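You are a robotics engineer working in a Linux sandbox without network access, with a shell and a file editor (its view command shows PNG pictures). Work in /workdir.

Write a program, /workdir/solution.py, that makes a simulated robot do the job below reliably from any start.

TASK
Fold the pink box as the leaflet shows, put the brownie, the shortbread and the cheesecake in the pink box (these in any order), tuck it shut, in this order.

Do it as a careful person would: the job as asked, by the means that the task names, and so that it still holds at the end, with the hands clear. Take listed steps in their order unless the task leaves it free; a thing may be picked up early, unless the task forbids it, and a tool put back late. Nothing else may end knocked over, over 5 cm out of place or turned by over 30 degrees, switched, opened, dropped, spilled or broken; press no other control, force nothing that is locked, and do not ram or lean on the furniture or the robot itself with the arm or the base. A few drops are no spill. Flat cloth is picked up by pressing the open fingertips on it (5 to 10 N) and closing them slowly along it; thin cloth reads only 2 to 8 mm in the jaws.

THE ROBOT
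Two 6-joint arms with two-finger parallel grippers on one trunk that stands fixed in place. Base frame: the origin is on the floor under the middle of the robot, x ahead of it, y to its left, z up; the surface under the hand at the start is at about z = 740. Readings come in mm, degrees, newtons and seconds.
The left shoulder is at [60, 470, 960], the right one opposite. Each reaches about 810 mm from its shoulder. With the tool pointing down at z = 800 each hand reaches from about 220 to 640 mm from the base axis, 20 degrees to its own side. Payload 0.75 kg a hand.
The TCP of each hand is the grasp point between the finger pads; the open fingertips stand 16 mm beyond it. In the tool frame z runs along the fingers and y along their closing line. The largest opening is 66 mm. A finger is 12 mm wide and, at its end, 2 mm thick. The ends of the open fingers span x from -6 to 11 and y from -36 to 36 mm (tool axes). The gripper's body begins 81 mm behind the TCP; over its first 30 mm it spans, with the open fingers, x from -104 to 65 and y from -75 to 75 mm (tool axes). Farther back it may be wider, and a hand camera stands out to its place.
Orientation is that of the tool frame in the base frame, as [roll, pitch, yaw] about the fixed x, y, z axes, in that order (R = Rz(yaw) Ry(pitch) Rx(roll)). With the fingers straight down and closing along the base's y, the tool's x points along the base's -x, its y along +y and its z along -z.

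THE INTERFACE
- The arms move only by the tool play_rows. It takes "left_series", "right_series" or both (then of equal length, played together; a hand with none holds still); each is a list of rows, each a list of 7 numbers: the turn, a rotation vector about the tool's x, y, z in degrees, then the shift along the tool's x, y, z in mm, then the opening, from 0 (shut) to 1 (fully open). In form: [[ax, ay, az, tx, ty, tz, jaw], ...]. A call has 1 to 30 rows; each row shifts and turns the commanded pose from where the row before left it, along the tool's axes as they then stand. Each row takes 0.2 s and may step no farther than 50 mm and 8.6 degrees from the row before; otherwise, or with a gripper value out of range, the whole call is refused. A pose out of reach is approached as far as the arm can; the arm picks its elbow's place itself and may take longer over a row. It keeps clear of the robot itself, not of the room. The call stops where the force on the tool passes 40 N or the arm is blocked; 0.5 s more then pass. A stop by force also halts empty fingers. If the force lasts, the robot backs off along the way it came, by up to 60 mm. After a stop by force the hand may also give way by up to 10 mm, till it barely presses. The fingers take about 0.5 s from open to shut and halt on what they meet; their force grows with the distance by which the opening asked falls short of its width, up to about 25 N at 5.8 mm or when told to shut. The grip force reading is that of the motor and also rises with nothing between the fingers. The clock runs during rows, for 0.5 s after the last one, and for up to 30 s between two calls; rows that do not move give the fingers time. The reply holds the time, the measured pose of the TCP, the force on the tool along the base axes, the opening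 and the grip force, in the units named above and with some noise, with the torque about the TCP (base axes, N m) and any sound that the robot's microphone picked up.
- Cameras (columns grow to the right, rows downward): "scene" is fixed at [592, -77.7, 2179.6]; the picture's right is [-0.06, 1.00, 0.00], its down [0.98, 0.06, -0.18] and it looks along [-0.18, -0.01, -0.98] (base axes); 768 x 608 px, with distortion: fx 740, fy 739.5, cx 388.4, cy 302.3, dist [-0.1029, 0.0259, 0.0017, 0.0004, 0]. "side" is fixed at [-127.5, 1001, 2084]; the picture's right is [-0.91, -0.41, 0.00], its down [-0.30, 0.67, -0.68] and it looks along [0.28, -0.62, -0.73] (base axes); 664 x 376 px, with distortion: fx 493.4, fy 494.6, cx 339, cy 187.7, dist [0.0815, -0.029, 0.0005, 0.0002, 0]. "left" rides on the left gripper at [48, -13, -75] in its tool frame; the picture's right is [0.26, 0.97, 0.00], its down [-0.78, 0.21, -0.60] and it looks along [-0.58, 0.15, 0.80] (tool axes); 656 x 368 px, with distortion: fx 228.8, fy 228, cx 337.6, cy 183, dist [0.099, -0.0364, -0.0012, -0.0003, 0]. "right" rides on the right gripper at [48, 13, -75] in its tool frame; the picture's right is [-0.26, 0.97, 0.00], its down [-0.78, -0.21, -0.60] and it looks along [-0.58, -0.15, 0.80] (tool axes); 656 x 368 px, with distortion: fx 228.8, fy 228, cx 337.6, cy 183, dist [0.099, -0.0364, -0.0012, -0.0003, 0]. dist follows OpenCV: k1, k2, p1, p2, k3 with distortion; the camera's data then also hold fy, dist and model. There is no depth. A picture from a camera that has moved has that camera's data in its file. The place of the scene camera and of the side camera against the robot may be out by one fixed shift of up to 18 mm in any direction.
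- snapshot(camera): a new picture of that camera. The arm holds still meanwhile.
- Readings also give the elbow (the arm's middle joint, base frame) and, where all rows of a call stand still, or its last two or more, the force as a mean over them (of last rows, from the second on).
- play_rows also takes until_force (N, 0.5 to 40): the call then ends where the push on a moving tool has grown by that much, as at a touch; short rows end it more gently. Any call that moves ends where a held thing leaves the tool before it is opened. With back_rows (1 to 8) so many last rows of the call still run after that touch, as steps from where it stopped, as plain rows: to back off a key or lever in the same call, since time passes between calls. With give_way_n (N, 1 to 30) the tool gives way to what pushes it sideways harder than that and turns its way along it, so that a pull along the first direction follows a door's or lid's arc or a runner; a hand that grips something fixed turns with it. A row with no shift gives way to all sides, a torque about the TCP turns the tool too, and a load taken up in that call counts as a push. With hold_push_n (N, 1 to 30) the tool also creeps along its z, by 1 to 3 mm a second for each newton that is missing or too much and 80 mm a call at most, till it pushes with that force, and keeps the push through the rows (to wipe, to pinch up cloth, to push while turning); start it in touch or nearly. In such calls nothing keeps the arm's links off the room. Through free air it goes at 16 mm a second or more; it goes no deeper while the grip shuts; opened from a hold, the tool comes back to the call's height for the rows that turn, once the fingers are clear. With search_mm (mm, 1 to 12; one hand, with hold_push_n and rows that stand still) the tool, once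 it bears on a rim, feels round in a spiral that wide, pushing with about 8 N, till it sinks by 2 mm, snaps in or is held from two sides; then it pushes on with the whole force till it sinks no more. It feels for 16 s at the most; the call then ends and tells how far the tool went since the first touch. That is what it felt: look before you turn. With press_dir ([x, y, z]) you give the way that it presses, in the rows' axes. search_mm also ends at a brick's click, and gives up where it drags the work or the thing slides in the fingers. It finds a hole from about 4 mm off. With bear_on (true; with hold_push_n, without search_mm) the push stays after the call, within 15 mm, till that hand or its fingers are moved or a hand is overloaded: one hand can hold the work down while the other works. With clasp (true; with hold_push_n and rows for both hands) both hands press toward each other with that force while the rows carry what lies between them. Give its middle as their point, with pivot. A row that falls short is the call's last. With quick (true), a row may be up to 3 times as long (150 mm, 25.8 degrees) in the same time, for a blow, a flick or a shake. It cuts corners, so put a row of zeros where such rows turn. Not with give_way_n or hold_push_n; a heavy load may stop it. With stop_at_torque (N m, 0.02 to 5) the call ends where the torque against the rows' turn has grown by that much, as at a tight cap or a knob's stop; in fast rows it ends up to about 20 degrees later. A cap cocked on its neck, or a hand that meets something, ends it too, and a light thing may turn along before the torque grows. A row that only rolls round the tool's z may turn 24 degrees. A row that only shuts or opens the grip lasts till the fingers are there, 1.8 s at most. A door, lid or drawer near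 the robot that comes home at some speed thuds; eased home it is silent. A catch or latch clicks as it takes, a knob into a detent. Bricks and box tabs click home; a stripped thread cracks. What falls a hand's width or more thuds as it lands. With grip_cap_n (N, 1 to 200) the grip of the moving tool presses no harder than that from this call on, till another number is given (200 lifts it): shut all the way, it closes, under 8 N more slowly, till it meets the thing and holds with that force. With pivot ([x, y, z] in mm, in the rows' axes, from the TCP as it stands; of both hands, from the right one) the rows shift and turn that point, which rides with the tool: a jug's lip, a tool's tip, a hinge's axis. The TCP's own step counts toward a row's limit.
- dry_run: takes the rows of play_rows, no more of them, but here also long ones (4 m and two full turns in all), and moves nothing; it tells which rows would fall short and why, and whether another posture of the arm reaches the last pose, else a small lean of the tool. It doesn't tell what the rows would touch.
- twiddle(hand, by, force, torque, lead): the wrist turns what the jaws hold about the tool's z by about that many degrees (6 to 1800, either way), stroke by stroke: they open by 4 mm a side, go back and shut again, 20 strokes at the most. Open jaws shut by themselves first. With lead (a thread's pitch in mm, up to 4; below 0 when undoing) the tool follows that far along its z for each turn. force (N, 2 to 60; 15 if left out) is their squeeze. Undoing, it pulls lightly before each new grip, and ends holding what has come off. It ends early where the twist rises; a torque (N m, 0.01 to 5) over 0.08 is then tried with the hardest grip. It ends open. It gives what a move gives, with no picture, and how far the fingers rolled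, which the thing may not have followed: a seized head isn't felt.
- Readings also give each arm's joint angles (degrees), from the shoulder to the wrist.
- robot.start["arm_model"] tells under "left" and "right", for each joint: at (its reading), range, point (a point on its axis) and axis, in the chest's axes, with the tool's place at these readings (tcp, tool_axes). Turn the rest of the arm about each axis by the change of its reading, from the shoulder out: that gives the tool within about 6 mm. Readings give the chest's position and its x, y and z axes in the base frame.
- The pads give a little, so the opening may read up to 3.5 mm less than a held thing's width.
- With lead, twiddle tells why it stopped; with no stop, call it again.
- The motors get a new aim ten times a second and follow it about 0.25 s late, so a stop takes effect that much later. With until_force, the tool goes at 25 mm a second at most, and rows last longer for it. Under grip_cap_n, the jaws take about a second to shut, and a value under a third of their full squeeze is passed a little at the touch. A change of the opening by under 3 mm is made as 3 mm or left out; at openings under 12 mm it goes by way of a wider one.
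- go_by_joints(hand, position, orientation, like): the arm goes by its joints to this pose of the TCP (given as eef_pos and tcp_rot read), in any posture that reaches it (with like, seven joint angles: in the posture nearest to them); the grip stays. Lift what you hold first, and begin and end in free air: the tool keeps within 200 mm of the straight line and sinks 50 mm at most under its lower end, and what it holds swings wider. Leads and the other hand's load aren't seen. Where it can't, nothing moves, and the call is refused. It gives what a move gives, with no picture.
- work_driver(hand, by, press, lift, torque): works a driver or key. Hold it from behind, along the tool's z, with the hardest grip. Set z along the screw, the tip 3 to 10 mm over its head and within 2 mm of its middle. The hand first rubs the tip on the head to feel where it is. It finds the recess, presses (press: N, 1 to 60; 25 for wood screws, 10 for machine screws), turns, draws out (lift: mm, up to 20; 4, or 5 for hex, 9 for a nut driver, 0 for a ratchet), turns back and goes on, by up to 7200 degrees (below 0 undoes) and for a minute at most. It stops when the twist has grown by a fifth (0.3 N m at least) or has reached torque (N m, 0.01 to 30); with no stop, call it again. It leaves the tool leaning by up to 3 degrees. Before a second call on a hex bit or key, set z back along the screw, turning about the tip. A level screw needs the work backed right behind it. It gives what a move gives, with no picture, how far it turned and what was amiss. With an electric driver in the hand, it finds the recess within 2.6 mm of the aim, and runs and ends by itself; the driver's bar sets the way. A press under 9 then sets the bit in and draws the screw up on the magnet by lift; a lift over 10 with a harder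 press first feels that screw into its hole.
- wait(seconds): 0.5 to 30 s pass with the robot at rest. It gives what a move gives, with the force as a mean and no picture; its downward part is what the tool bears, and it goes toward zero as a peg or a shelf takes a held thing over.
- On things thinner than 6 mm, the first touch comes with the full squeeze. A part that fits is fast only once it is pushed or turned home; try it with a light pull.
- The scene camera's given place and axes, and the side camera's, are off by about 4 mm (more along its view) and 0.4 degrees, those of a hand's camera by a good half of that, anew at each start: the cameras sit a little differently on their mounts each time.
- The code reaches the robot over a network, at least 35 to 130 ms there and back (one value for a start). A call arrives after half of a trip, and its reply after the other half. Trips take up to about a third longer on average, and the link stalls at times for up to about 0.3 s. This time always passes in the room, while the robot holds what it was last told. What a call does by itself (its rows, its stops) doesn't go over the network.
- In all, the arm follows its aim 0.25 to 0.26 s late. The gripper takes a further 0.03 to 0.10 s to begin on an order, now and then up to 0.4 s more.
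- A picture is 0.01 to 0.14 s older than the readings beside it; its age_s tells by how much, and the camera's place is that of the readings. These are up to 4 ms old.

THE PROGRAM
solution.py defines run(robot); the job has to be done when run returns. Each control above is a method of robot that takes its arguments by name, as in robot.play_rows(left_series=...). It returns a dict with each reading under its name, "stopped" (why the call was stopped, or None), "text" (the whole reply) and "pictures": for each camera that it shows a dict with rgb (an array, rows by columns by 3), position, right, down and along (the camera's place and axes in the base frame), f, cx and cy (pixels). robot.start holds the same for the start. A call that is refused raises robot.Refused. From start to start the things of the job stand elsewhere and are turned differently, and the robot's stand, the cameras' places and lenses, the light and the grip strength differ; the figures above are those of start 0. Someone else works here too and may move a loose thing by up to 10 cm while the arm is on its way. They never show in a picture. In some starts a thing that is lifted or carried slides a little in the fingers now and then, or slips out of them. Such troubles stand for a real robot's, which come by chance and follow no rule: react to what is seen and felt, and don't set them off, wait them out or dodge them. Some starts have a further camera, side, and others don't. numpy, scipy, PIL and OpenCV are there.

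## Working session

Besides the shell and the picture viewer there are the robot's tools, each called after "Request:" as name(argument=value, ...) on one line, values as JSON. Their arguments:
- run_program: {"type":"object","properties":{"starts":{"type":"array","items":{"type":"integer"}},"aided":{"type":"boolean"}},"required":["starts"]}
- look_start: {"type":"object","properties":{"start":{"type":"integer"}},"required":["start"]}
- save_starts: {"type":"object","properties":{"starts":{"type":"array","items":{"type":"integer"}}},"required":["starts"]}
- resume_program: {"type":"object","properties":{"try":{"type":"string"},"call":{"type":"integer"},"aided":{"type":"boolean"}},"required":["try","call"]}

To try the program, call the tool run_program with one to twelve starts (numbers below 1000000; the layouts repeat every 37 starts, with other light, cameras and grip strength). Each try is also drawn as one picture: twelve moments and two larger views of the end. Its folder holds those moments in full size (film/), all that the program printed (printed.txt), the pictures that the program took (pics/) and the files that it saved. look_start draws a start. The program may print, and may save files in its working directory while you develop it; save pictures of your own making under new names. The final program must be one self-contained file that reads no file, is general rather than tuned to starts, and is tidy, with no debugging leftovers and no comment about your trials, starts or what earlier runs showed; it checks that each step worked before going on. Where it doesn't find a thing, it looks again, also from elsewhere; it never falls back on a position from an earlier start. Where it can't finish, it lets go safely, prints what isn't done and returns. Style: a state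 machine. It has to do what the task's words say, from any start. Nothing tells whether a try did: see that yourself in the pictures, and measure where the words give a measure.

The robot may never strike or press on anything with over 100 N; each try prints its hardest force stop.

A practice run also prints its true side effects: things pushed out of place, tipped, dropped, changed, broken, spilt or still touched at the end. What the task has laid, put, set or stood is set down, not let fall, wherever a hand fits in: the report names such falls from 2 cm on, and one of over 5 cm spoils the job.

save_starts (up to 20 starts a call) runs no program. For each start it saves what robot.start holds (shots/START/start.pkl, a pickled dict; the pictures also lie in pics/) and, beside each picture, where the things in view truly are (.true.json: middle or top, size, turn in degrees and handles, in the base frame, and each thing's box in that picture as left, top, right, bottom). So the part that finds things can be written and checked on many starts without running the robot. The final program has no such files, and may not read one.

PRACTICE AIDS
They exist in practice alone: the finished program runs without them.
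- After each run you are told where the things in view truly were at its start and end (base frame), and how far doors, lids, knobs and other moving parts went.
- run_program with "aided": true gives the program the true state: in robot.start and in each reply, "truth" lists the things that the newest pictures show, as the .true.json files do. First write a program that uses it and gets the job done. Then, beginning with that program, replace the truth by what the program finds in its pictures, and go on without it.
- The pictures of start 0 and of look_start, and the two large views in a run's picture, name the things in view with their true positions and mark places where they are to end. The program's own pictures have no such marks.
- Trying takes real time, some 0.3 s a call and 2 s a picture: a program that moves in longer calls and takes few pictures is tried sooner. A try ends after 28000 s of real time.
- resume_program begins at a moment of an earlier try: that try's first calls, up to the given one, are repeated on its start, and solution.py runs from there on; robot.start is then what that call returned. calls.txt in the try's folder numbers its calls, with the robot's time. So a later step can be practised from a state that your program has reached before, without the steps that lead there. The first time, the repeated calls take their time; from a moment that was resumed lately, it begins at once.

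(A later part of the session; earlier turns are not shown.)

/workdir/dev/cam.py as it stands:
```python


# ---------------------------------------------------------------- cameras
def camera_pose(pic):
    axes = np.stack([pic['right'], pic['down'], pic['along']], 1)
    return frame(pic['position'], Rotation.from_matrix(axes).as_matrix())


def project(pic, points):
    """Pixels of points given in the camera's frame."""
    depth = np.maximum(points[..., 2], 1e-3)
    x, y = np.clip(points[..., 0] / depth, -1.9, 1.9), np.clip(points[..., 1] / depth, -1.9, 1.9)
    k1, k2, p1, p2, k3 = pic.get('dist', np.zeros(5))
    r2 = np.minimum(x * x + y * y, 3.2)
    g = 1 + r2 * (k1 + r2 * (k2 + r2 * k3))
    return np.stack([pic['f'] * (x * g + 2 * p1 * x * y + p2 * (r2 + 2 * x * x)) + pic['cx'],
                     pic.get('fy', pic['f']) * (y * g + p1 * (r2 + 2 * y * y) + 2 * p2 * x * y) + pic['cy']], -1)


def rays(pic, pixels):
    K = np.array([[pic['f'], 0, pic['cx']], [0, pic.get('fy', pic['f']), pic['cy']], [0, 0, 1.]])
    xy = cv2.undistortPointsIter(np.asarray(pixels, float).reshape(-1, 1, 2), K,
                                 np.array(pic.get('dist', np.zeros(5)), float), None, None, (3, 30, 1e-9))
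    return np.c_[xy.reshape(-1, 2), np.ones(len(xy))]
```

```bash
cd /workdir; ls; ls dev; wc -l dev/*.py; cat dev/mk.sh
```

```text
__pycache__
dev
pics
runs
shots
solution.py
start0
a1.py
a2.py
a3.py
a4.py
base.py
box.py
cam.py
coll.py
devtools.py
dq.py
dr.py
dy.py
e1.py
e10.py
e2.py
e3.py
e4.py
e5.py
e6.py
e7.py
e8.py
e9.py
f1.py
f10.py
f11.py
f2.py
f3.py
f4.py
f5.py
f6.py
f7.py
f8.py
f9.py
flat.py
geo.py
kin.py
kinlib.py
lib0.py
med.py
mk.sh
mock.py
mont.py
opt.py
rect.py
rig.py
s1.py
s2.py
s3.py
s4.py
s5.py
s6.py
s7.py
s8.py
top.py
vis0.py
xf.py
xp.py
    12 dev/a1.py
    37 dev/a2.py
    15 dev/a3.py
    15 dev/a4.py
   167 dev/base.py
    67 dev/box.py
    24 dev/cam.py
    31 dev/coll.py
    40 dev/devtools.py
    10 dev/dq.py
    12 dev/dr.py
     9 dev/dy.py
    16 dev/e1.py
    19 dev/e10.py
    18 dev/e2.py
    21 dev/e3.py
    31 dev/e4.py
    20 dev/e5.py
    25 dev/e6.py
    30 dev/e7.py
    30 dev/e8.py
    20 dev/e9.py
    14 dev/f1.py
    11 dev/f10.py
    17 dev/f11.py
     8 dev/f2.py
    15 dev/f3.py
     8 dev/f4.py
     8 dev/f5.py
     9 dev/f6.py
     9 dev/f7.py
     7 dev/f8.py
    14 dev/f9.py
    70 dev/flat.py
    26 dev/geo.py
    12 dev/kin.py
    18 dev/kinlib.py
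    64 dev/lib0.py
    33 dev/med.py
    33 dev/mock.py
    14 dev/mont.py
    43 dev/opt.py
    17 dev/rect.py
   131 dev/rig.py
    39 dev/s1.py
    35 dev/s2.py
    23 dev/s3.py
    18 dev/s4.py
    31 dev/s5.py
    13 dev/s6.py
    16 dev/s7.py
    16 dev/s8.py
    17 dev/top.py
    72 dev/vis0.py
   228 dev/xf.py
    14 dev/xp.py
  1772 total
#!/bin/bash
cd /workdir/dev; cat base.py cam.py rig.py box.py flat.py devtools.py "$@" > ../solution.py; python3 -m py_compile ../solution.py
```

```bash
cd /workdir; cat dev/base.py dev/cam.py dev/rig.py dev/box.py
```

```text
import re

import numpy as np
import cv2
from scipy.optimize import least_squares
from scipy.spatial.transform import Rotation

# ---------------------------------------------------------------- geometry
inv = np.linalg.inv
norm = np.linalg.norm
HANDS = ('left', 'right')
X, Y, Z = np.eye(3)


def rotm(degrees):
    return Rotation.from_rotvec(np.radians(degrees)).as_matrix()


def rotvec(R):
    return np.degrees(Rotation.from_matrix(R).as_rotvec())


def cos(a):
    return np.cos(np.radians(a))


def sin(a):
    return np.sin(np.radians(a))


def heading(v):
    return np.degrees(np.arctan2(v[1], v[0]))


def wrap(a, period=360.):
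    return (a + period / 2) % period - period / 2


def Ry(a):
    c, s = cos(a), sin(a)
    return np.array([[c, 0, s], [0, 1, 0], [-s, 0, c]])


def Rz(a):
    c, s = cos(a), sin(a)
    return np.array([[c, -s, 0], [s, c, 0], [0, 0, 1]])


def frame(p=(0, 0, 0), R=np.eye(3)):
    T = np.eye(4)
    T[:3, :3], T[:3, 3] = R, p
    return T


def apply(T, points):
    return np.asarray(points, float) @ T[:3, :3].T + T[:3, 3]


def twist(x):
    return frame(x[:3], rotm(x[3:]))


def untwist(T):
    return np.r_[T[:3, 3], rotvec(T[:3, :3])]


def shifted(T, d):
    return frame(d) @ T


def between(A, B, t):
    return frame(A[:3, 3] + t * (B[:3, 3] - A[:3, 3]), A[:3, :3] @ rotm(t * rotvec(A[:3, :3].T @ B[:3, :3])))


def tool(p, jaw_heading, lean_heading=0., lean=0.):
    """Fingertip pose at p. The hand camera looks toward jaw_heading (the jaws close across that),
    and the fingers point `lean` degrees off straight down, toward lean_heading."""
    R = Rz(lean_heading) @ Ry(-lean) @ Rz(jaw_heading - lean_heading) @ np.diag([-1., 1, -1])
    return frame(p, R)


# ---------------------------------------------------------------- arms
TIP = 16.                                   # fingertips beyond the TCP
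UPPER, FORE, WRIST = np.array([59.5, 0, 300.]), 300., 199.7 + TIP
Q_MIN = np.array([-175., -104, 2, -175, -105, -175])
Q_MAX = np.array([175., 70, 178, 175, 126, 175])
FRICTION = np.array([.22, .6, .48, .2, .2, .2])      # dead band of each joint, degrees
STIFFNESS = np.array([90., 280, 240, 55, 100, 20])      # N m / rad
MAX_JAW = 66.


class Arm:
    """Kinematics of one arm, with the offsets between its motors' readings and its true joints."""

    def __init__(self, name):
        self.name = name
        self.side = 1. if name == 'right' else -1.
        self.shoulder = np.array([60., -470 * self.side, 960.])
        self.offset = np.zeros(6)
        self.mount = None                   # camera in the fingertip frame
        self.given_mount = None
        self.aim = None                     # pose last commanded, in the motors' terms
        self.goal = None                    # true pose last wanted
        self.lead = np.zeros(6)             # how far the aim runs ahead, against friction
        self.bias = np.zeros(6)
        self.jaw = 1.
        self.push = np.zeros(3)             # force that the fingertips are to press with
        self.q = None

    def fk(self, q):
        turn = Rz(self.side * q[0])
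        fore = turn @ Ry(q[1] + q[2])
        R = fore @ Rz(self.side * q[3]) @ Ry(q[4]) @ Rz(self.side * q[5])
        return frame(self.shoulder + turn @ Ry(q[1]) @ UPPER + FORE * fore[:, 2] + WRIST * R[:, 2], R)

    def ik(self, T):
        w = T[:3, 3] - WRIST * T[:3, 2] - self.shoulder
        r, upper = np.hypot(w[0], w[1]), norm(UPPER)
        c = (w @ w - upper ** 2 - FORE ** 2) / (2 * upper * FORE)
        if abs(c) > 1:
            return None
        bend, crank = np.arccos(c), np.arctan2(UPPER[0], UPPER[2])
        lift = np.arctan2(r, w[2]) - np.arctan2(FORE * np.sin(bend), upper + FORE * np.cos(bend))
        q1, q2, q3 = heading(w), np.degrees(lift - crank), np.degrees(bend + crank)
        W = (Rz(q1) @ Ry(q2 + q3)).T @ T[:3, :3]
        q5 = np.degrees(np.arccos(np.clip(W[2, 2], -1, 1)))
        return np.array([self.side * q1, q2, q3, self.side * heading(W[:2, 2]), q5,
                         self.side * heading([-W[2, 0], W[2, 1]])])

    def jacobian(self, q):
        """Fingertip millimetres per joint degree."""
        p = self.fk(q)[:3, 3]
        return np.stack([(self.fk(q + .01 * e)[:3, 3] - p) / .01 for e in np.eye(6)], 1)

    def wind_up(self, q, force):
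        """Degrees by which the joints' aims must run ahead to press with this force."""
        if not np.any(force):
            return np.zeros(6)
        return np.degrees(np.degrees(self.jacobian(q).T @ force) / 1000 / STIFFNESS)

    def force_of(self, q, ahead):
        """Force that the motors add at the fingertips where their aims run this far ahead."""
        R = self.fk(q)[:3, :3]
        turns = np.stack([rotvec(self.fk(q + .01 * e)[:3, :3] @ R.T) / .01 for e in np.eye(6)], 1)
        J = np.vstack([np.degrees(self.jacobian(q)) / 1000, turns])
        return np.linalg.solve(J.T, STIFFNESS * np.radians(ahead))[:3]

    def room(self, T):
        """Degrees to the nearest joint limit or singular posture; negative where T is out of reach."""
        q = self.ik(T)
        if q is None:
            return -99.
        q = q - self.offset
        return min((q - Q_MIN).min(), (Q_MAX - q).min(), (q[2] - 20) / 2, (q[4] - 8) / 2, 130 - abs(q[3]))

    def read(self, reply):
        R = Rotation.from_euler('xyz', reply[self.name + '_tcp_rot'], degrees=True).as_matrix()
        self.reading = frame(reply[self.name + '_eef_pos'], R) @ frame((0, 0, TIP))
        q = self.ik(self.reading)
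        self.q = np.delete(np.array(reply[self.name + '_joint angles'], float), 2) if q is None else q
        self.width = reply[self.name + '_grip_width']
        self.force = np.array(reply[self.name + '_force'], float)
        self.torque = np.array(reply[self.name + '_ft_torque'], float)

    @property
    def pose(self):
        return self.fk(self.q + self.offset)


# ---------------------------------------------------------------- cameras
def camera_pose(pic):
    axes = np.stack([pic['right'], pic['down'], pic['along']], 1)
    return frame(pic['position'], Rotation.from_matrix(axes).as_matrix())


def project(pic, points):
    """Pixels of points given in the camera's frame."""
    depth = np.maximum(points[..., 2], 1e-3)
    x, y = np.clip(points[..., 0] / depth, -1.9, 1.9), np.clip(points[..., 1] / depth, -1.9, 1.9)
    k1, k2, p1, p2, k3 = pic.get('dist', np.zeros(5))
    r2 = np.minimum(x * x + y * y, 3.2)
    g = 1 + r2 * (k1 + r2 * (k2 + r2 * k3))
    return np.stack([pic['f'] * (x * g + 2 * p1 * x * y + p2 * (r2 + 2 * x * x)) + pic['cx'],
                     pic.get('fy', pic['f']) * (y * g + p1 * (r2 + 2 * y * y) + 2 * p2 * x * y) + pic['cy']], -1)


def rays(pic, pixels):
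    K = np.array([[pic['f'], 0, pic['cx']], [0, pic.get('fy', pic['f']), pic['cy']], [0, 0, 1.]])
    xy = cv2.undistortPointsIter(np.asarray(pixels, float).reshape(-1, 1, 2), K,
                                 np.array(pic.get('dist', np.zeros(5)), float), None, None, (3, 30, 1e-9))
    return np.c_[xy.reshape(-1, 2), np.ones(len(xy))]


class Trouble(Exception):
    """A step could not be done."""


class Rig:
    """Moves both arms through true fingertip poses, and takes pictures."""

    def __init__(self, robot):
        self.robot = robot
        self.arms = {name: Arm(name) for name in HANDS}
        self.left, self.right = self.arms['left'], self.arms['right']
        self.take(robot.start)
        for arm in self.arms.values():
            arm.aim, arm.goal, arm.jaw = arm.reading, arm.pose, min(1., arm.width / MAX_JAW)
            if arm.name in robot.start.get('pictures', {}):
                arm.mount = arm.given_mount = inv(arm.reading) @ camera_pose(robot.start['pictures'][arm.name])

    def take(self, reply):
        self.reply = reply
        for arm in self.arms.values():
            arm.read(reply)

    def picture(self, camera):
        return self.robot.snapshot(camera=camera)['pictures'][camera]

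    @staticmethod
    def sampled(arm, way, step, turn):
        """The way cut into short steps. Its points are poses, or (pose, opening) or (pose, opening, force)."""
        A, jaw_a, push_a, out = arm.goal, arm.jaw, arm.push, []
        for point in way:
            B, jaw_b, push_b = ((point if isinstance(point, tuple) else (point,)) + (None, None))[:3]
            jaw_b = jaw_a if jaw_b is None else jaw_b
            push_b = np.zeros(3) if push_b is None else np.asarray(push_b, float)
            tcp = frame((0, 0, -TIP))
            far = max(norm((B - A)[:3, 3]), norm(((B - A) @ tcp)[:3, 3]), norm(push_b - push_a))
            n = int(max(1, np.ceil(far / step - 1e-6), np.ceil(norm(rotvec(A[:3, :3].T @ B[:3, :3])) / turn - 1e-6)))
            out += [(between(A, B, t), jaw_a + (jaw_b - jaw_a) * t, push_a + (push_b - push_a) * t)
                    for t in np.arange(1, n + 1) / n]
            A, jaw_a, push_a = B, jaw_b, push_b
        return out

    @staticmethod
    def aims(arm, path):
        """Motor aims for the path: each joint's aim leads by its dead band in the way it moves."""
        q_was, lead, out = arm.ik(arm.goal), arm.lead, []
        for T, jaw, push in path:
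            q = arm.ik(T)
            if q is None or (q - arm.offset > Q_MAX - 1).any() or (q - arm.offset < Q_MIN + 1).any():
                raise Trouble('the %s arm cannot reach %s' % (arm.name, np.round(T[:3, 3])))
            lead = np.clip(lead + 4 * (q - q_was), -FRICTION, FRICTION)
            firm = np.clip((-push[2] - 8) / 10, 0, 1)
            force = push - firm * arm.force_of(q, lead)[2] * Z if firm else push
            out.append((arm.fk(q - arm.offset + arm.bias + lead + arm.wind_up(q, force)), jaw, T, lead, push))
            q_was = q
        return out

    def play(self, plans, **options):
        """Sends the aims as rows. False if a call was stopped by force."""
        count = max(len(plan) for plan in plans.values())
        todo = [{arm: plan[min(i, len(plan) - 1)] for arm, plan in plans.items()} for i in range(count)]
        while todo:
            series, reached = {arm.name + '_series': [] for arm in plans}, []
            while len(reached) < 30 and len(todo) > (reached[-1] if reached else 0):
                i = reached[-1] if reached else 0
                size = max(np.max(norm(self.row(arm.aim, todo[i][arm][0], 0)[:6].reshape(2, 3), axis=1) / (8.4, 48))
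                           for arm in plans)
                n = max(1, int(np.ceil(size)))
                for arm in plans:
                    aim, arm.jaw, arm.goal, arm.lead, arm.push = todo[i][arm]
                    aim = between(arm.aim, aim, 1 / n)
                    series[arm.name + '_series'].append(self.row(arm.aim, aim, arm.jaw).tolist())
                    arm.aim = aim
                reached.append(i + (n == 1))
            self.take(self.robot.play_rows(**series, **options))
            stopped = self.reply['stopped']
            if stopped and 'left the tool' in stopped and not options.get('laden'):
                row = re.search(r'row (\d+)', stopped)
                for arm in plans:
                    arm.aim = arm.reading
                todo = todo[min(reached[int(row.group(1)) - 1] if row else reached[-1], len(todo) - 1):]
            elif stopped or 'out of reach' in self.reply['text']:
                self.lost(plans)
                return False
            else:
                todo = todo[reached[-1]:]
        return True

    def lost(self, arms):
        print('   STOP', self.reply['stopped'], [l for l in self.reply['text'].split('\n') if 'reach' in l])
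        for arm in arms:
            arm.aim, arm.goal, arm.lead, arm.push = arm.reading, arm.pose, np.zeros(6), np.zeros(3)

    @staticmethod
    def row(A, B, jaw):
        tcp = frame((0, 0, -TIP))
        D = inv(A @ tcp) @ B @ tcp
        return np.r_[rotvec(D[:3, :3]), D[:3, 3], np.clip(jaw, 0, 1)]

    def move(self, ways, step=32., turn=7., rest=0, **options):
        """Each arm follows its way; `step` and `turn` are the most per row."""
        plans = {}
        for arm, way in ways.items():
            path = self.sampled(arm, way, step, turn)
            plans[arm] = self.aims(arm, path + path[-1:] * rest)
        return self.play(plans, **options)

    def travel(self, ways, **options):
        """A move that ends in free air; what it misses its goal by corrects the later aims."""
        done = self.move(ways, **options)
        if done:
            for arm in ways:
                arm.bias = arm.bias + .5 * np.clip(arm.ik(arm.goal) - arm.offset - arm.q, -1.5, 1.5)
        return done

    def settle(self, *arms, within=1., tries=3):
        """Takes up what is left between goal and true pose, in free air."""
        for _ in range(tries):
            plans = {}
            for arm in arms:
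                if norm((arm.goal - arm.pose)[:3, 3]) > within:
                    wanted = arm.ik(arm.goal) - arm.offset
                    miss = wanted - arm.q
                    same = (miss * arm.lead > 0) & (abs(arm.lead) > .8 * FRICTION)
                    lead = np.where(abs(miss) > .07, np.sign(miss) * FRICTION * .85, arm.lead * .7)
                    arm.bias = arm.bias + np.where(same, .6, .25) * np.clip(miss, -1, 1)
                    plans[arm] = [(arm.fk(wanted + arm.bias + lead), arm.jaw, arm.goal, lead, arm.push)] * 2
            if not plans:
                return
            self.play(plans)


# ---------------------------------------------------------------- the box
# Box frame: origin under the middle of the base, u (x) toward the front wall, v (y) across, z up.
TABLE = 740.
CARD = 3.


def mirrored(half):
    return half + [(u, -v) for u, v in half[::-1]]


class Panel:
    """A flat piece of the blank. It turns up about a crease through `pivot`, from which it lies toward `out`."""

    def __init__(self, parent, pivot, out, outline):
        self.parent, self.pivot, self.out = parent, np.r_[pivot, CARD / 2], np.r_[out, 0.]
        self.outline = np.array(outline, float)
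        if cv2.contourArea(self.outline.astype(np.float32), True) < 0:
            self.outline = self.outline[::-1]

    def hinge(self, angle):
        return frame(self.pivot) @ frame(R=rotm(angle * np.cross(self.out, Z))) @ frame(-self.pivot)


def blank():
    panels = {
        'base': Panel(None, (0, 0), (0, 0), mirrored([(96.6, 91.5), (-96.6, 91.5)])),
        'front': Panel('base', (96.6, 0), (1, 0), mirrored([(147.7, 92), (96.6, 92)])),
        'rim': Panel('front', (147.7, 0), (1, 0), mirrored([(154.4, 88.5), (147.7, 88.5)])),
        'inner': Panel('rim', (154.4, 0), (1, 0), mirrored([(203.3, 32.5), (206.3, 34.5), (206.3, 66), (203.3, 68),
                                                            (203.3, 86), (154.4, 88.5)])),
        'back': Panel('base', (-96.6, 0), (-1, 0), mirrored([(-96.6, 92), (-147.7, 92)])),
        'lid': Panel('back', (-147.7, 0), (-1, 0), mirrored([(-147.7, 87.2), (-331, 87.2)])),
        'flap': Panel('lid', (-331, 0), (-1, 0), mirrored([(-331, 83), (-374.5, 70.5)]))}
    for name, s in (('far', -1), ('near', 1)):
        panels[name + ' side'] = Panel('base', (0, 91.5 * s), (0, s), np.array(
            [(93.2, 91.5), (93.2, 142.7), (-93.2, 142.7), (-93.2, 91.5)]) * (1, s))
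        panels[name + ' wing'] = Panel('lid', (0, 87.2 * s), (0, s), np.array(
            [(-155, 87.2), (-156, 95), (-162, 105), (-178, 118), (-202, 130.5), (-308, 130.5), (-325, 87.2)]) * (1, s))
        for end, t in (('front', 1), ('back', -1)):
            panels['%s %s ear' % (name, end)] = Panel(name + ' side', (93.2 * t, 0), (t, 0), np.array(
                [(93.2, 94.5), (152.3, 94.5), (152.3, 131), (132.5, 141), (93.2, 141)]) * (t, s))
    return panels


PANELS = blank()


def unfolded(angles):
    """Where each panel lies in the box frame, for these crease angles."""
    poses = {}
    for name, panel in PANELS.items():
        poses[name] = poses[panel.parent] @ panel.hinge(angles.get(name, 0.)) if panel.parent else np.eye(4)
    return poses


# ---------------------------------------------------------------- hand poses at the box
CHISEL = (-2., 10.3)                        # a fingertip's edge, along the tool's x


def hand(p, looks, lean=0., roll=0., y=0.):
    """Pose with the lowest fingertip corner at p. The camera looks toward the heading `looks`; the fingers point
    `lean` degrees toward that heading and `roll` degrees to its left; the finger is `y` left of the middle."""
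    R = Rz(looks) @ rotm([roll, 0, 0]) @ Ry(-lean) @ np.diag([-1., 1, -1])
    x = np.interp(lean, (-4, 4), CHISEL)
    return frame(p, R) @ frame((-x, -y, 0))
```

```bash
cd /workdir; cat dev/xp.py dev/xf.py dev/f11.py
```

```text
def begin(robot, ck):
    global rb, g, L, R, B
    rb = Spy(robot); g = Rig(rb); rb.rig = g; L, R = g.left, g.right
    B = restore('/workdir/runs/'+ck, rb, g)
    return rb
def bt(p, jh, lh=0., lean=0., at=(4, 0, 0)):
    return B @ tool(p, jh, lh, lean) @ frame(-np.array(at, float))
def where(a, at=(4, 0, 0)): return apply(inv(B) @ a.pose, at)
def rep(tag, a=None, at=(4, 0, 0)):
    print(rb.n, tag, '' if a is None else '%s want %s F %s w %.1f' % (where(a, at), apply(inv(B)@a.goal, at), B[:3, :3].T@a.force, a.width), angles(rb.truth))
def F(u, v, z): return B[:3, :3] @ np.array([u, v, z], float)
def ang(n='LS'):
    for t in rb.truth:
        if 'now' in t and SHORT[t['name'][9:]] == n: return t['now']
TN = {'far side':'LS','near side':'RS','front':'FW','rim':'WT','inner':'IW','back':'BW','lid':'LID','flap':'FL','far wing':'LW','near wing':'RW','far front ear':'lf','far back ear':'lb','near front ear':'rf','near back ear':'rb'}
def tang(name): return ang(TN[name]) or 0.
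def tbox():
    t = [t for t in rb.truth if t['name'] == 'pink box'][0]
    return frame([*t['centre'][:2], 740], Rz(t['yaw']-90))
def lift_off(*arms, up=80):
    g.move({a: [a.goal, shifted(a.goal, [0, 0, 10])] for a in arms}, step=7)
    g.move({a: [shifted(a.goal, [0, 0, up])] for a in arms})
class Crease:
    def __init__(s, name, along, ls, beta, w=None, roll=8):
        p = PANELS[name]; s.name = name; s.n = -p.out; s.w = w or ((p.outline-p.pivot[:2])@p.out[:2]).max()
        s.h = p.pivot*[1, 1, 0]+along*np.array([abs(s.n[1]), abs(s.n[0]), 0]); s.ls = ls; s.beta = beta; s.roll = roll
        s.looks = heading(s.n)-90*ls
    def pose(s, d, z, jaw=1.): return B @ hand(s.h-s.n*d+Z*z, s.looks, s.beta, s.roll*s.ls, -s.ls*33*jaw)
    def force(s, a, rad, tan): return B[:3, :3] @ (s.n*(rad*cos(a)+tan*sin(a))+Z*(-rad*sin(a)+tan*cos(a)))
    def edge(s, a, rad=5., tan=2.): return (s.pose(s.w*cos(a), s.w*sin(a)), 1, s.force(a, rad, tan))
    def arc(s, a, r, tan=3.5, jaw=1.): return (s.pose(r*cos(a)+1.5*sin(a), 1.5+r*sin(a), jaw), jaw, s.force(a, 0, tan))
    def at(s, arm):
        p = apply(inv(B)@arm.pose, [np.interp(s.beta, (-4, 4), CHISEL), -s.ls*arm.width/2, 0])-s.h
        return np.array([-p@s.n, p[2]])
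def retruth(pic=True):
    global B
    if pic: g.picture("scene")
    if type(rb._r).__name__ == "M" and "B" in globals(): return
    T = {t['name']: t for t in rb.truth}; t = T['pink box']; c = np.array(t['centre'][:2], float); a = t['yaw']-90
    if 'pink box lid' in T and abs(T['pink box lid'].get('now', 0)) < 2 and abs(T.get('pink box back wall', {}).get('now', 0)) < 2: a = a+wrap(heading(c-T['pink box lid']['centre'][:2])-a)/2
    B = frame([c[0]+1.5, c[1]-.5, 740], Rz(a))
def std(x, y): return frame([x, y, 740], Rz(90))
def planar(T): return frame([T[0, 3], T[1, 3], 740], Rz(heading(T[:, 0])))
def hold(H, uv, looks, lean, to=None, force=22, z=3, jaw=1., up=70):
    global B
    h0 = hand([*uv, z], looks, lean); T = lambda h, B_: shifted(B_@h0, [0, 0, h]); tip = np.r_[CHISEL[1], 0, 0]
    g.travel({H: [(T(up, B), jaw), T(12, B)]})
    g.move({H: [T(1, B), (T(0, B), jaw, (0, 0, -9))]}, step=4)
    def flat(): return frame(np.r_[apply(H.pose, tip)[:2], 740], Rz(heading(H.pose[:, 1])))
    rel = inv(flat())@B; aim = B
    if to is not None:
        aim = to
        for k in range(3):
            d = apply(to, [*uv, 0])-apply(B, [*uv, 0]); f = 4*d/max(norm(d), 10)-9*Z
            g.move({H: [(H.goal, jaw, f), (T(0, aim), jaw, f)]}, step=12, turn=2); B = flat()@rel
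            e = untwist(inv(B)@to); print('  drag left', e[[0, 1, 5]], angles(rb.truth).split('|')[1], B[:2, 3])
            if norm(e[:2]) < 5 and abs(e[5]) < 1.5: break
            aim = to@inv(B)@aim
    g.move({H: [(T(0, B), jaw, (0, 0, -force))]}, step=4); B = flat()@rel
def prise(A, name, along, ls, beta, top=30, cap=12, press=25, bias=6., w=None, turn=4, inside=9, wait=0, soft=None):
    c = Crease(name, along, ls, beta, w); span = min(62, c.w+inside); j = span/66
    def P(roll, out=0., z=0.): return B @ hand(c.h-c.n*(c.w+out)+Z*z, c.looks, beta, roll*ls, -ls*span/2)
    def Q(roll, z=0.): return B @ hand(c.h+c.n*(span-c.w+3)+Z*(3+z), c.looks, beta, roll*ls, ls*span/2)
    g.travel({A: [(P(6, 8, 70), j), P(6, 8, 12)]})
    g.move({A: [P(6, 8, 1), (P(6, 8), j, (0, 0, -3)), (P(6, -3), j, c.force(0, 3, -3)), (Q(3.3), j, c.force(0, 3, -6)), (Q(3.3), j, c.force(0, 3, -press))]}, step=4)
    f = c.force(0, bias, -press)
    g.move({A: [(Q(3.3), 0, f)]*3+[(Q(r), 0, f) for r in np.arange(3, -1, -.25)]}, step=50, grip_cap_n=cap); w0 = A.width
    if soft: g.move({A: [(Q(-10), max(0, w0-10)/66, f)]}, turn=turn)
    for t in np.arange(top, 15, -8)[::-1]:
        g.move({A: [(Q(-t), max(0, w0-10)/66, f)]}, turn=turn, grip_cap_n=soft or cap); print('%d: w %.1f %s F %s' % (t, A.width, (tang('rim'), tang(name)), (B[:3, :3].T@A.force).round()), end='; ')
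    if wait: g.take(rb.wait(seconds=wait))
    print(name, 'prise w', w0, A.width, g.reply[A.name+'_gripper_force'], 'ang', tang(name), 'F', B[:3, :3].T@A.force)
    g.move({A: [(Q(-top), None, (0, 0, -6)), (Q(-top), 1, (0, 0, -3)), (Q(-top), 1, (0, 0, -3)), (Q(-top, 6), 1), Q(-top/2, 50)]}, step=12); rep('prised')
def push_over(A, name, along, ls, beta, top, a0=10., roll=10, pre=7., wait=10, log=True):
    c = Crease(name, along, ls, beta, roll=roll); w = c.w; phi = roll+6; r = w-13
    g.travel({A: [(c.pose(w+7, 70), 1.), c.pose(w+7, 12)]})
    g.move({A: [c.pose(w+7, 1), (c.pose(w-2, 1), 1, c.force(0, pre, 0))]}, step=4); print(' in', c.at(A), tang(name), end='; ')
    def pt(a):
        j = np.interp(a, (25, 60), (1, .5))
        if a >= 90-phi: return c.arc(a, r, 4.5, j)
        m = min((w*sin(a)-1)/cos(phi), 13)
        return (c.pose(w*cos(a)-m*sin(phi)+1, w*sin(a)-m*cos(phi), j), j, c.force(a, np.interp(a, (20, 60), (pre, 2)), 3.2))
    way = [pt(a) for a in np.arange(a0+4, top+1, 4)]
    for part in ((way[:4], way[4:9], way[9:16], way[16:]) if log else (way,)):
        g.move({A: part}, step=10); print(c.at(A), tang(name), end='; ')
    g.take(rb.wait(seconds=wait)); print(' held', tang(name))
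    g.move({A: [c.arc(a, r, 0, .5) for a in range(int(top)-10, 60, -10)]+[c.pose(18, 70, .5)]}, step=14); rep('rest')
def swing(a, T, A=None):
    q0, q1 = a.ik(a.goal if A is None else A), a.ik(T); n = int(abs(q1-q0).max()/6)+1
    return [a.fk(q0+(q1-q0)*t) for t in np.arange(1, n+1)/n]
def home(*arms):
    g.travel({a: swing(a, tool([330, -250*a.side, 900], 0)) for a in arms})
def on_panel(p, down, flip, beta=0.):
    """Fingertips at p of the flat blank, pointing along `down`, closing across the card."""
    z = Rz(beta)@np.r_[down, 0.]; y = flip*Z
    return frame(np.r_[p, 1.5], np.stack([np.cross(y, z), y, z], 1))@frame((-4, 0, 0))
def ear(A, name, top=138, r=36, depth=22, wait=10):
    t = PANELS[name].out[0]; sd = -1 if 'far' in name else 1; side = PANELS[name].parent; wall = 85.; a0 = tang(name)
    def P(a, flip, up=0.): return B@unfolded({side: wall, name: a})[name]@on_panel((t*(93.2+r), sd*(141-depth+up)), (0, -sd), *flip)
    room = {f: min(A.room(P(a, f, up)) for a in (a0, 45, 90, top) for up in (0, 70))-abs(f[1])/10 for f in [(k, b) for k in (1, -1) for b in (-16, -8, 0, 8, 16)]}; f = max(room, key=room.get); print('#', name, f, room[f])
    say = lambda: print('%s %s yaw %.1f w %.1f' % (tang(name), tang(side), heading(tbox()[:, 0]), A.width), end='; ')
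    g.travel({A: [(T, .45) for T in swing(A, P(a0, f, 70))]+[P(a0, f, 30)]})
    g.move({A: [P(a0, f), (P(a0, f), 0)]}, step=10, rest=2, grip_cap_n=200); say()
    for lo, hi in ((a0, top+1),):
        g.move({A: [P(a, f) for a in np.arange(lo, hi, 6)]}, step=12)
    g.take(rb.wait(seconds=wait)); say(); rest = .62*top-4
    g.move({A: [P(a, f) for a in np.arange(top-7, rest, -7)]+[P(rest, f), (P(rest, f), .35), P(rest, f), P(rest, f, 35), P(rest, f, 70)]}, step=14); rep('rest')
def scoop(*a, **k):
    global B
    scoop_(*a, **k)
    if k.get('to') is not None: B = k['to']
def scoop_(A, name, along, ls, beta, a0, rho=15, top=135, wait=10, span=44, lag=0., deep=24, to=None, fw=None, flat=None):
    c = Crease(name, along, ls, beta); w = c.w if name != 'inner' else 48.9; phi = 90-rho; mv = [0]
    E = lambda a: np.array([cos(a), sin(a)])
    def edge(a):
        if fw is None: return w*E(a)+(0, 1.5)
        f = np.interp(a, (a0, top-lag), fw) if not mv[0] else fw[1]*np.interp(a, (0, top-lag, 170), (0, 1, 0)); return 51.1*E(f)+6.7*E((a+f)/2)+w*E(a)+(-57.8, 1.5)
    Bt = lambda a: between(B, B if to is None else to, max(mv[0], np.clip((a-phi)/(top-phi-15), 0, 1)))
    def H(p, a, y=0., B_=None): return (B if B_ is None else B_) @ hand(c.h-c.n*p[0]+Z*p[1], c.looks, beta, (90-a)*ls, -ls*y)
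    def O(d, z, g_): return (H((d, z), phi, g_/2), g_/66)
    e = edge(a0)+1.5*E(a0-90); depth = min(deep, (e[1]-min(2.5, e[1]/3))/sin(phi)); d0, z0 = e-depth*E(phi)+(0, .5)
    def G(a, dz=0.): return H(edge(a-lag)-depth*E(a)+(0, dz), a, 0, Bt(a))
    say = lambda t: print(t, 'w', A.width, 'a', tang(name) if fw is None else [tang(n) for n in ('front', 'rim', 'inner')], end='; ')
    dn = (0, 0, -1.5*(z0 < 1)); out = e[0]+12
    g.travel({A: [(T, span/66) for T in swing(A, O(out, e[1]+35, span)[0])]+[O(out, 12+z0, span)]})
    g.move({A: [O(out, z0+.5, span), O(out-2, z0, span)+(dn,), O(d0-4, z0, span)+(dn,)]}, step=4); say('in')
    g.move({A: [O(d0-4, z0, g_) for g_ in np.arange(span-4, 19, -4)]}, step=10, grip_cap_n=200)
    P0 = A.goal
    g.move({A: [(between(P0, G(phi), t), max(0, 20*(1-1.5*t))/66) for t in np.arange(.125, 1.01, .125)]}, step=10, rest=2); say('shut')
    g.move({A: [G(a) for a in np.arange(phi, top, 5)]+[G(top)]}, step=10); say('top'); mv[0] = 1
    if flat:
        Be = Bt(top); f1 = min(top, 133-.9*(flat-152)); g1 = max(12.5, 3+depth*sin(flat-f1))
        def Pz(a, f, g_, push=0.): return (H(edge(a)-depth*E(a)+1.5*E(a-90), f, g_/2, Be), g_/66, (0, 0, -push))
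        g.move({A: [(Pz(top+4, top, 3)[0], 0, (0, 0, -6)), (Pz(top+8, top, 12.5)[0], 12.5/66, (0, 0, -6))]}, step=12, rest=2); say('open')
        g.move({A: [Pz(top+8+(flat-top-8)*t, top+(f1-top)*t, 12.5+(g1-12.5)*t, 6) for t in np.arange(0, 1.01, .125)]}, step=10); say('flat')
        g.take(rb.wait(seconds=wait)); say('held'); rest = .62*flat-4
        g.move({A: [(G(a), g1/66) for a in np.r_[np.arange(top, rest, -7), rest]]+[(G(rest), .4), G(rest), G(rest, 30), G(rest, 50)]}, step=14); rep('rest'); return
    g.take(rb.wait(seconds=wait)); say('held')
    rest = .62*(top-lag)-4+lag-(8 if fw else 0)
    g.move({A: [G(a) for a in np.arange(top-7, rest, -7)]+[G(rest), (G(rest), .4), G(rest), G(rest, 30), G(rest, 50)]}, step=14); rep('rest')
def carry(A, name, along, ls, beta, to, a=None, deep=24):
    global B
    c = Crease(name, along, ls, beta); a = a or tang(name) or 82; r = c.w-deep
    def G(r): return B @ hand(c.h-c.n*r*cos(a)+Z*(1.5+r*sin(a)), c.looks, beta, (90-a)*ls)
    g.travel({A: [(G(r+70), .45), G(r)]})
    g.move({A: [(G(r), 0)]}, rest=2, grip_cap_n=200); w = A.width; B = to
    g.move({A: [G(r)]}, step=16, turn=3); g.settle(A)
    g.move({A: [(G(r), .4), G(r), G(r+40), G(r+70)]}, step=14); print('carried w', w, end=' ')
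def fold(A, name, pr, sc, goal=78, to=None):
    if pr: prise(A, name, *pr); look(A)
    for k in range(3):
        a = tang(name) or 10
        if a > goal: break
        lag = np.interp(a, (8, 14, 25), (25, 15, 0))
        scoop(A, name, *sc, a, rho=np.interp(a, (45, 75), (15, 5)), top=140, lag=lag, wait=10 if a > 40 else 2, to=to); look(A)
def look(A): home(A); retruth()
E2 = lambda a: np.array([cos(a), sin(a)])
def sect(p, roll, y=0., v=68., beta=0., ls=-1):
    """Hand across the front; p = (u, z) of the finger that is y toward +u from the middle; roll > 0 leans the hand's top toward +u."""
    return B @ hand([p[0], v, p[1]], 180-90*ls, beta, roll*ls, -ls*y)
def fsay(t, A): print(t, where(A, (4, 0, 0))[[0, 2]], 'w', A.width, 'F', (B[:3, :3].T@A.force).round(), [tang(n) for n in ('front', 'rim', 'inner', 'near side', 'near front ear', 'far front ear')], angles(rb.truth).split('|')[1], end=';\n')
def lift_front(A, top=50, beta=8, depth=22, abs_top=102):
    f0, t0 = tang('front'), tang('rim')+tang('inner')
    def G(f, a, up=0.): return sect(np.array([96.6, 1.5])+57.8*E2(f)+(48.9-depth+up)*E2(a), 90-a, beta=beta)
    g.travel({A: [(T, .45) for T in swing(A, G(f0, f0+t0, 60))]+[G(f0, f0+t0, 25)]})
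    g.move({A: [G(f0, f0+t0), (G(f0, f0+t0), 0)]}, step=10, rest=2, grip_cap_n=200); fsay('grip', A)
    aa = lambda f: np.interp(f, (f0, top), (f0+t0, abs_top))
    g.move({A: [(G(f, aa(f)), 0, F(-3*sin(f), 0, 3*cos(f))) for f in np.arange(f0, top+1, 5)]}, step=10); fsay('lifted', A)
    g.take(rb.wait(seconds=4)); fr = .62*top-8
    g.move({A: [G(fr, fr+t0), (G(fr, fr+t0), .4), G(fr, fr+t0), G(fr, fr+t0, 45)]}, step=10); fsay('rest', A)
def lock_front(A, beta=10, rho=38):
    f0 = tang('front') or 20
    def Bp(f, r=46): return np.array([96.6, 1.5])+r*E2(f)+1.5*E2(f-90)
    def S(b, roll, g_, f=None): return (sect(b, roll, g_/2, beta=beta), g_/66, f)
    out = np.array([96.6+58*cos(f0)+12, max(1, 58*sin(f0)-16)])
    g.travel({A: [S(out+(15, 15), rho, 66)]})
    g.move({A: [S(out+(6, 0), rho, 66), S(Bp(f0-8), rho, 66)]}, step=8); fsay('under', A)
    for lo, hi in ((f0-3, 92),):
        g.move({A: [S(Bp(f), rho, 66, F(-3*sin(f), 0, 3*cos(f))) for f in np.arange(lo, hi, 4)]}, step=8); fsay('up', A)
    def both(a, b, f=None):
        d = np.array(b, float)-a; return S(b, heading([d[0], -d[1]]), norm(d), f)
    g.move({A: [both((64, 78), (97.5, 48), F(-3, 0, 0))]*3}, step=8); fsay('over', A)
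    g.move({A: [both((62, 58), (97.5, 44), F(-3, 0, -3))]}, step=5, turn=3); fsay('level', A)
    g.move({A: [both((64, 40), (98, 38), F(-2, 0, -6))]}, step=4, turn=3); fsay('down', A)
    g.move({A: [both((72, 28), (98.5, 28), F(-1, 0, -6))]}, step=2); fsay('down', A)
    g.move({A: [(sect((93.5, 26), 0, beta=beta), 0, F(0, 0, -2))]}, step=3, rest=6); fsay('shut', A)
def press_rim(A, H, beta=10):
    P = lambda z: B@hand([88, -70, z], 32, 40)
    g.move({H: [H.goal, shifted(H.goal, [0, 0, 10]), shifted(H.goal, [0, 0, 80]), (P(85), 0), P(68)]}); fsay('above', A)
    g.move({H: [P(58), (P(54), 0, (0, 0, -10))]}, step=3, rest=3); fsay('press', H); fsay('', A)
    g.move({H: [(P(52), 0, (0, 0, -22))]}, step=3, rest=8); fsay('press', H); fsay('', A)
    g.move({A: [(A.goal, 0)]}, rest=6, grip_cap_n=6); fsay('light', A)
    g.take(rb.wait(seconds=4)); fsay('held', H)
    g.move({A: [(A.goal, .4), A.goal]}, rest=3); fsay('open', A)
    g.move({H: [P(56), P(64), P(100)]}, step=8); fsay('off', H)
    g.move({A: [sect((93.5, 90), 0, beta=beta)]}, step=10); fsay('free', A)
def raise_front(A, beta=2, rho=40, top=112, v=55.):
    w0, i0 = tang('rim'), tang('inner'); phi = 90-rho
    def on(f, w, i, r): return np.array([96.6, 1.5])+51.1*E2(f)+6.7*E2(f+w)+r*E2(f+w+i)+1.5*E2(f+w+i-90)
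    def S(b, f=None): return (sect(b, rho, 33, v=v, beta=beta), 1., f)
    def tip(f):
        k = np.interp(f, (0, 10), (0, 5)); w, i = w0+k, i0+k; a = f+w+i
        if a < phi: e = on(f, w, i, 50); return e-min(14, (e[1]-.5)/sin(phi))*E2(phi)
        return on(f, w, i, np.interp(a, (phi, 90+w+i), (36, 16)))
    T = lambda a, n: F(-n*sin(a), 0, n*cos(a))
    e = on(0, w0, i0, 52)
    g.travel({A: [(P, 1.) for P in swing(A, S((e[0]+8, 60))[0])]+[S((e[0]+8, 15))]})
    g.move({A: [S((e[0]+8, 1)), S((e[0]+4, .5), (0, 0, -1.5)), S(tip(0)+(-2, 0), (0, 0, -1))]}, step=4); fsay('under', A)
    for lo, hi in ((3, 30), (30, 60), (60, 91)):
        g.move({A: [S(tip(f), T(f+w0+i0, 2)) for f in np.arange(lo, hi, 3)]}, step=8); fsay('up', A)
    for lo, hi in ((w0+10, 60), (60, top-i0)):
        g.move({A: [S(on(90, w, i0+3, 16), T(90+w+i0, 5)+F(-2*sin(w), 0, 0)) for w in np.arange(lo, hi, 5)]}, step=8, rest=2); fsay('over', A)
    g.take(rb.wait(seconds=8)); fsay('held', A)
    g.move({A: [S(on(90, 60, i0, 16)), S(on(70, 50, i0, 16)), S(on(45, 50, i0, 16)+(8, 0))]}, step=8); fsay('back', A)

def bsect(p, roll, y=0., v=0., beta=0., ls=1):
    """Hand across the lid; p = (u, z) of the finger that is y toward -u from the middle; roll > 0 leans the hand's top toward -u."""
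    return B @ hand([p[0], v, p[1]], -90*ls, beta, roll*ls, -ls*y)
def EB(a): return np.array([-cos(a), sin(a)])
def lidpt(b, l, r): return np.array([-96.6, 1.5])+51.1*EB(b)+r*EB(b+l)+1.5*EB(b+l-90)
def bsay(t, A): print(t, where(A, (4, 0, 0))[[0, 2]], 'w', A.width, 'F', (B[:3, :3].T@A.force).round(), [tang(n) for n in ('back', 'lid', 'flap', 'near wing', 'far wing', 'near back ear', 'far back ear')], angles(rb.truth).split('|')[1], end=';\n')
def grip_front(A, v=0., beta=10):
    g.travel({A: [(T, .5) for T in swing(A, sect((93.3, 100), 0, v=v, beta=beta))]+[sect((93.3, 65), 0, v=v, beta=beta)]})
    g.move({A: [sect((93.3, 30), 0, v=v, beta=beta), (sect((93.3, 30), 0, v=v, beta=beta), 0)]}, step=10, rest=3, grip_cap_n=200)
def lift_lid(A, top=42, beta=-8):
    fl = tang('flap')
    def G(b, r=21): return bsect(lidpt(b, 0, 183.3)-1.5*EB(b-90)+r*EB(b+fl), 90-b-fl, beta=beta)
    g.travel({A: [(T, .45) for T in swing(A, G(0, 90))]+[G(0, 55)]})
    g.move({A: [G(0), (G(0), 0)]}, step=10, rest=2, grip_cap_n=200); bsay('grip', A)
    g.move({A: [G(b) for b in np.arange(0, top+1, 3)]}, step=14); bsay('lifted', A)
    g.take(rb.wait(seconds=6))
    g.move({A: [G(b) for b in np.arange(top, 14, -4)]+[(G(15), .5), G(15), G(15, 90)]}, step=14); bsay('rest', A)
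def push_lid(A, b0, l0=0., beta=-8, rho=45, top=92):
    phi = 90-rho
    def tip(b): return lidpt(b, l0, 183.3)-20*EB(max(phi, b+l0))
    S = lambda p: (bsect(p, rho, 33, beta=beta), 1.)
    p0 = tip(b0-3); p0[1] = max(p0[1], 4)
    g.travel({A: [(T, 1.) for T in swing(A, S(p0+(-40, 85))[0])]+[S(p0+(-35, 0))]})
    g.move({A: [S(p0)]}, step=10); bsay('under', A)
    for lo, hi in ((b0, 55), (55, top+1)):
        g.move({A: [S(tip(b)) for b in np.arange(lo, hi, 3)]}, step=14); bsay('up', A)
    return tip, S
def run(robot):
    global B
    begin(robot, '057_start23/ck_c.pkl')
    try:
        retruth()
        fold(R, 'near wing', (-225, -1, 0), (-225, -1, 0)); rep('nw')
        carry(R, 'near side', -40, -1, 0, std(400, -30)); look(R)
        checkpoint('w', rb, g, B)
        grip_front(L)
        lift_lid(R)
        tip, S = push_lid(R, tang('back') or 12)
        g.take(rb.wait(seconds=10)); bsay('held', R)
        checkpoint('u', rb, g, B)
        g.move({R: [S(tip(b)) for b in np.arange(88, 20, -4)]+[S(tip(20)+(-35, 0))]}, step=14); bsay('rest', R)
        g.move({L: [(L.goal, .5), L.goal, shifted(L.goal, [0, 0, 60])]}, step=14); g.picture('scene'); bsay('free', R)
        checkpoint('a', rb, g, B)
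    finally: rb.dump()
```

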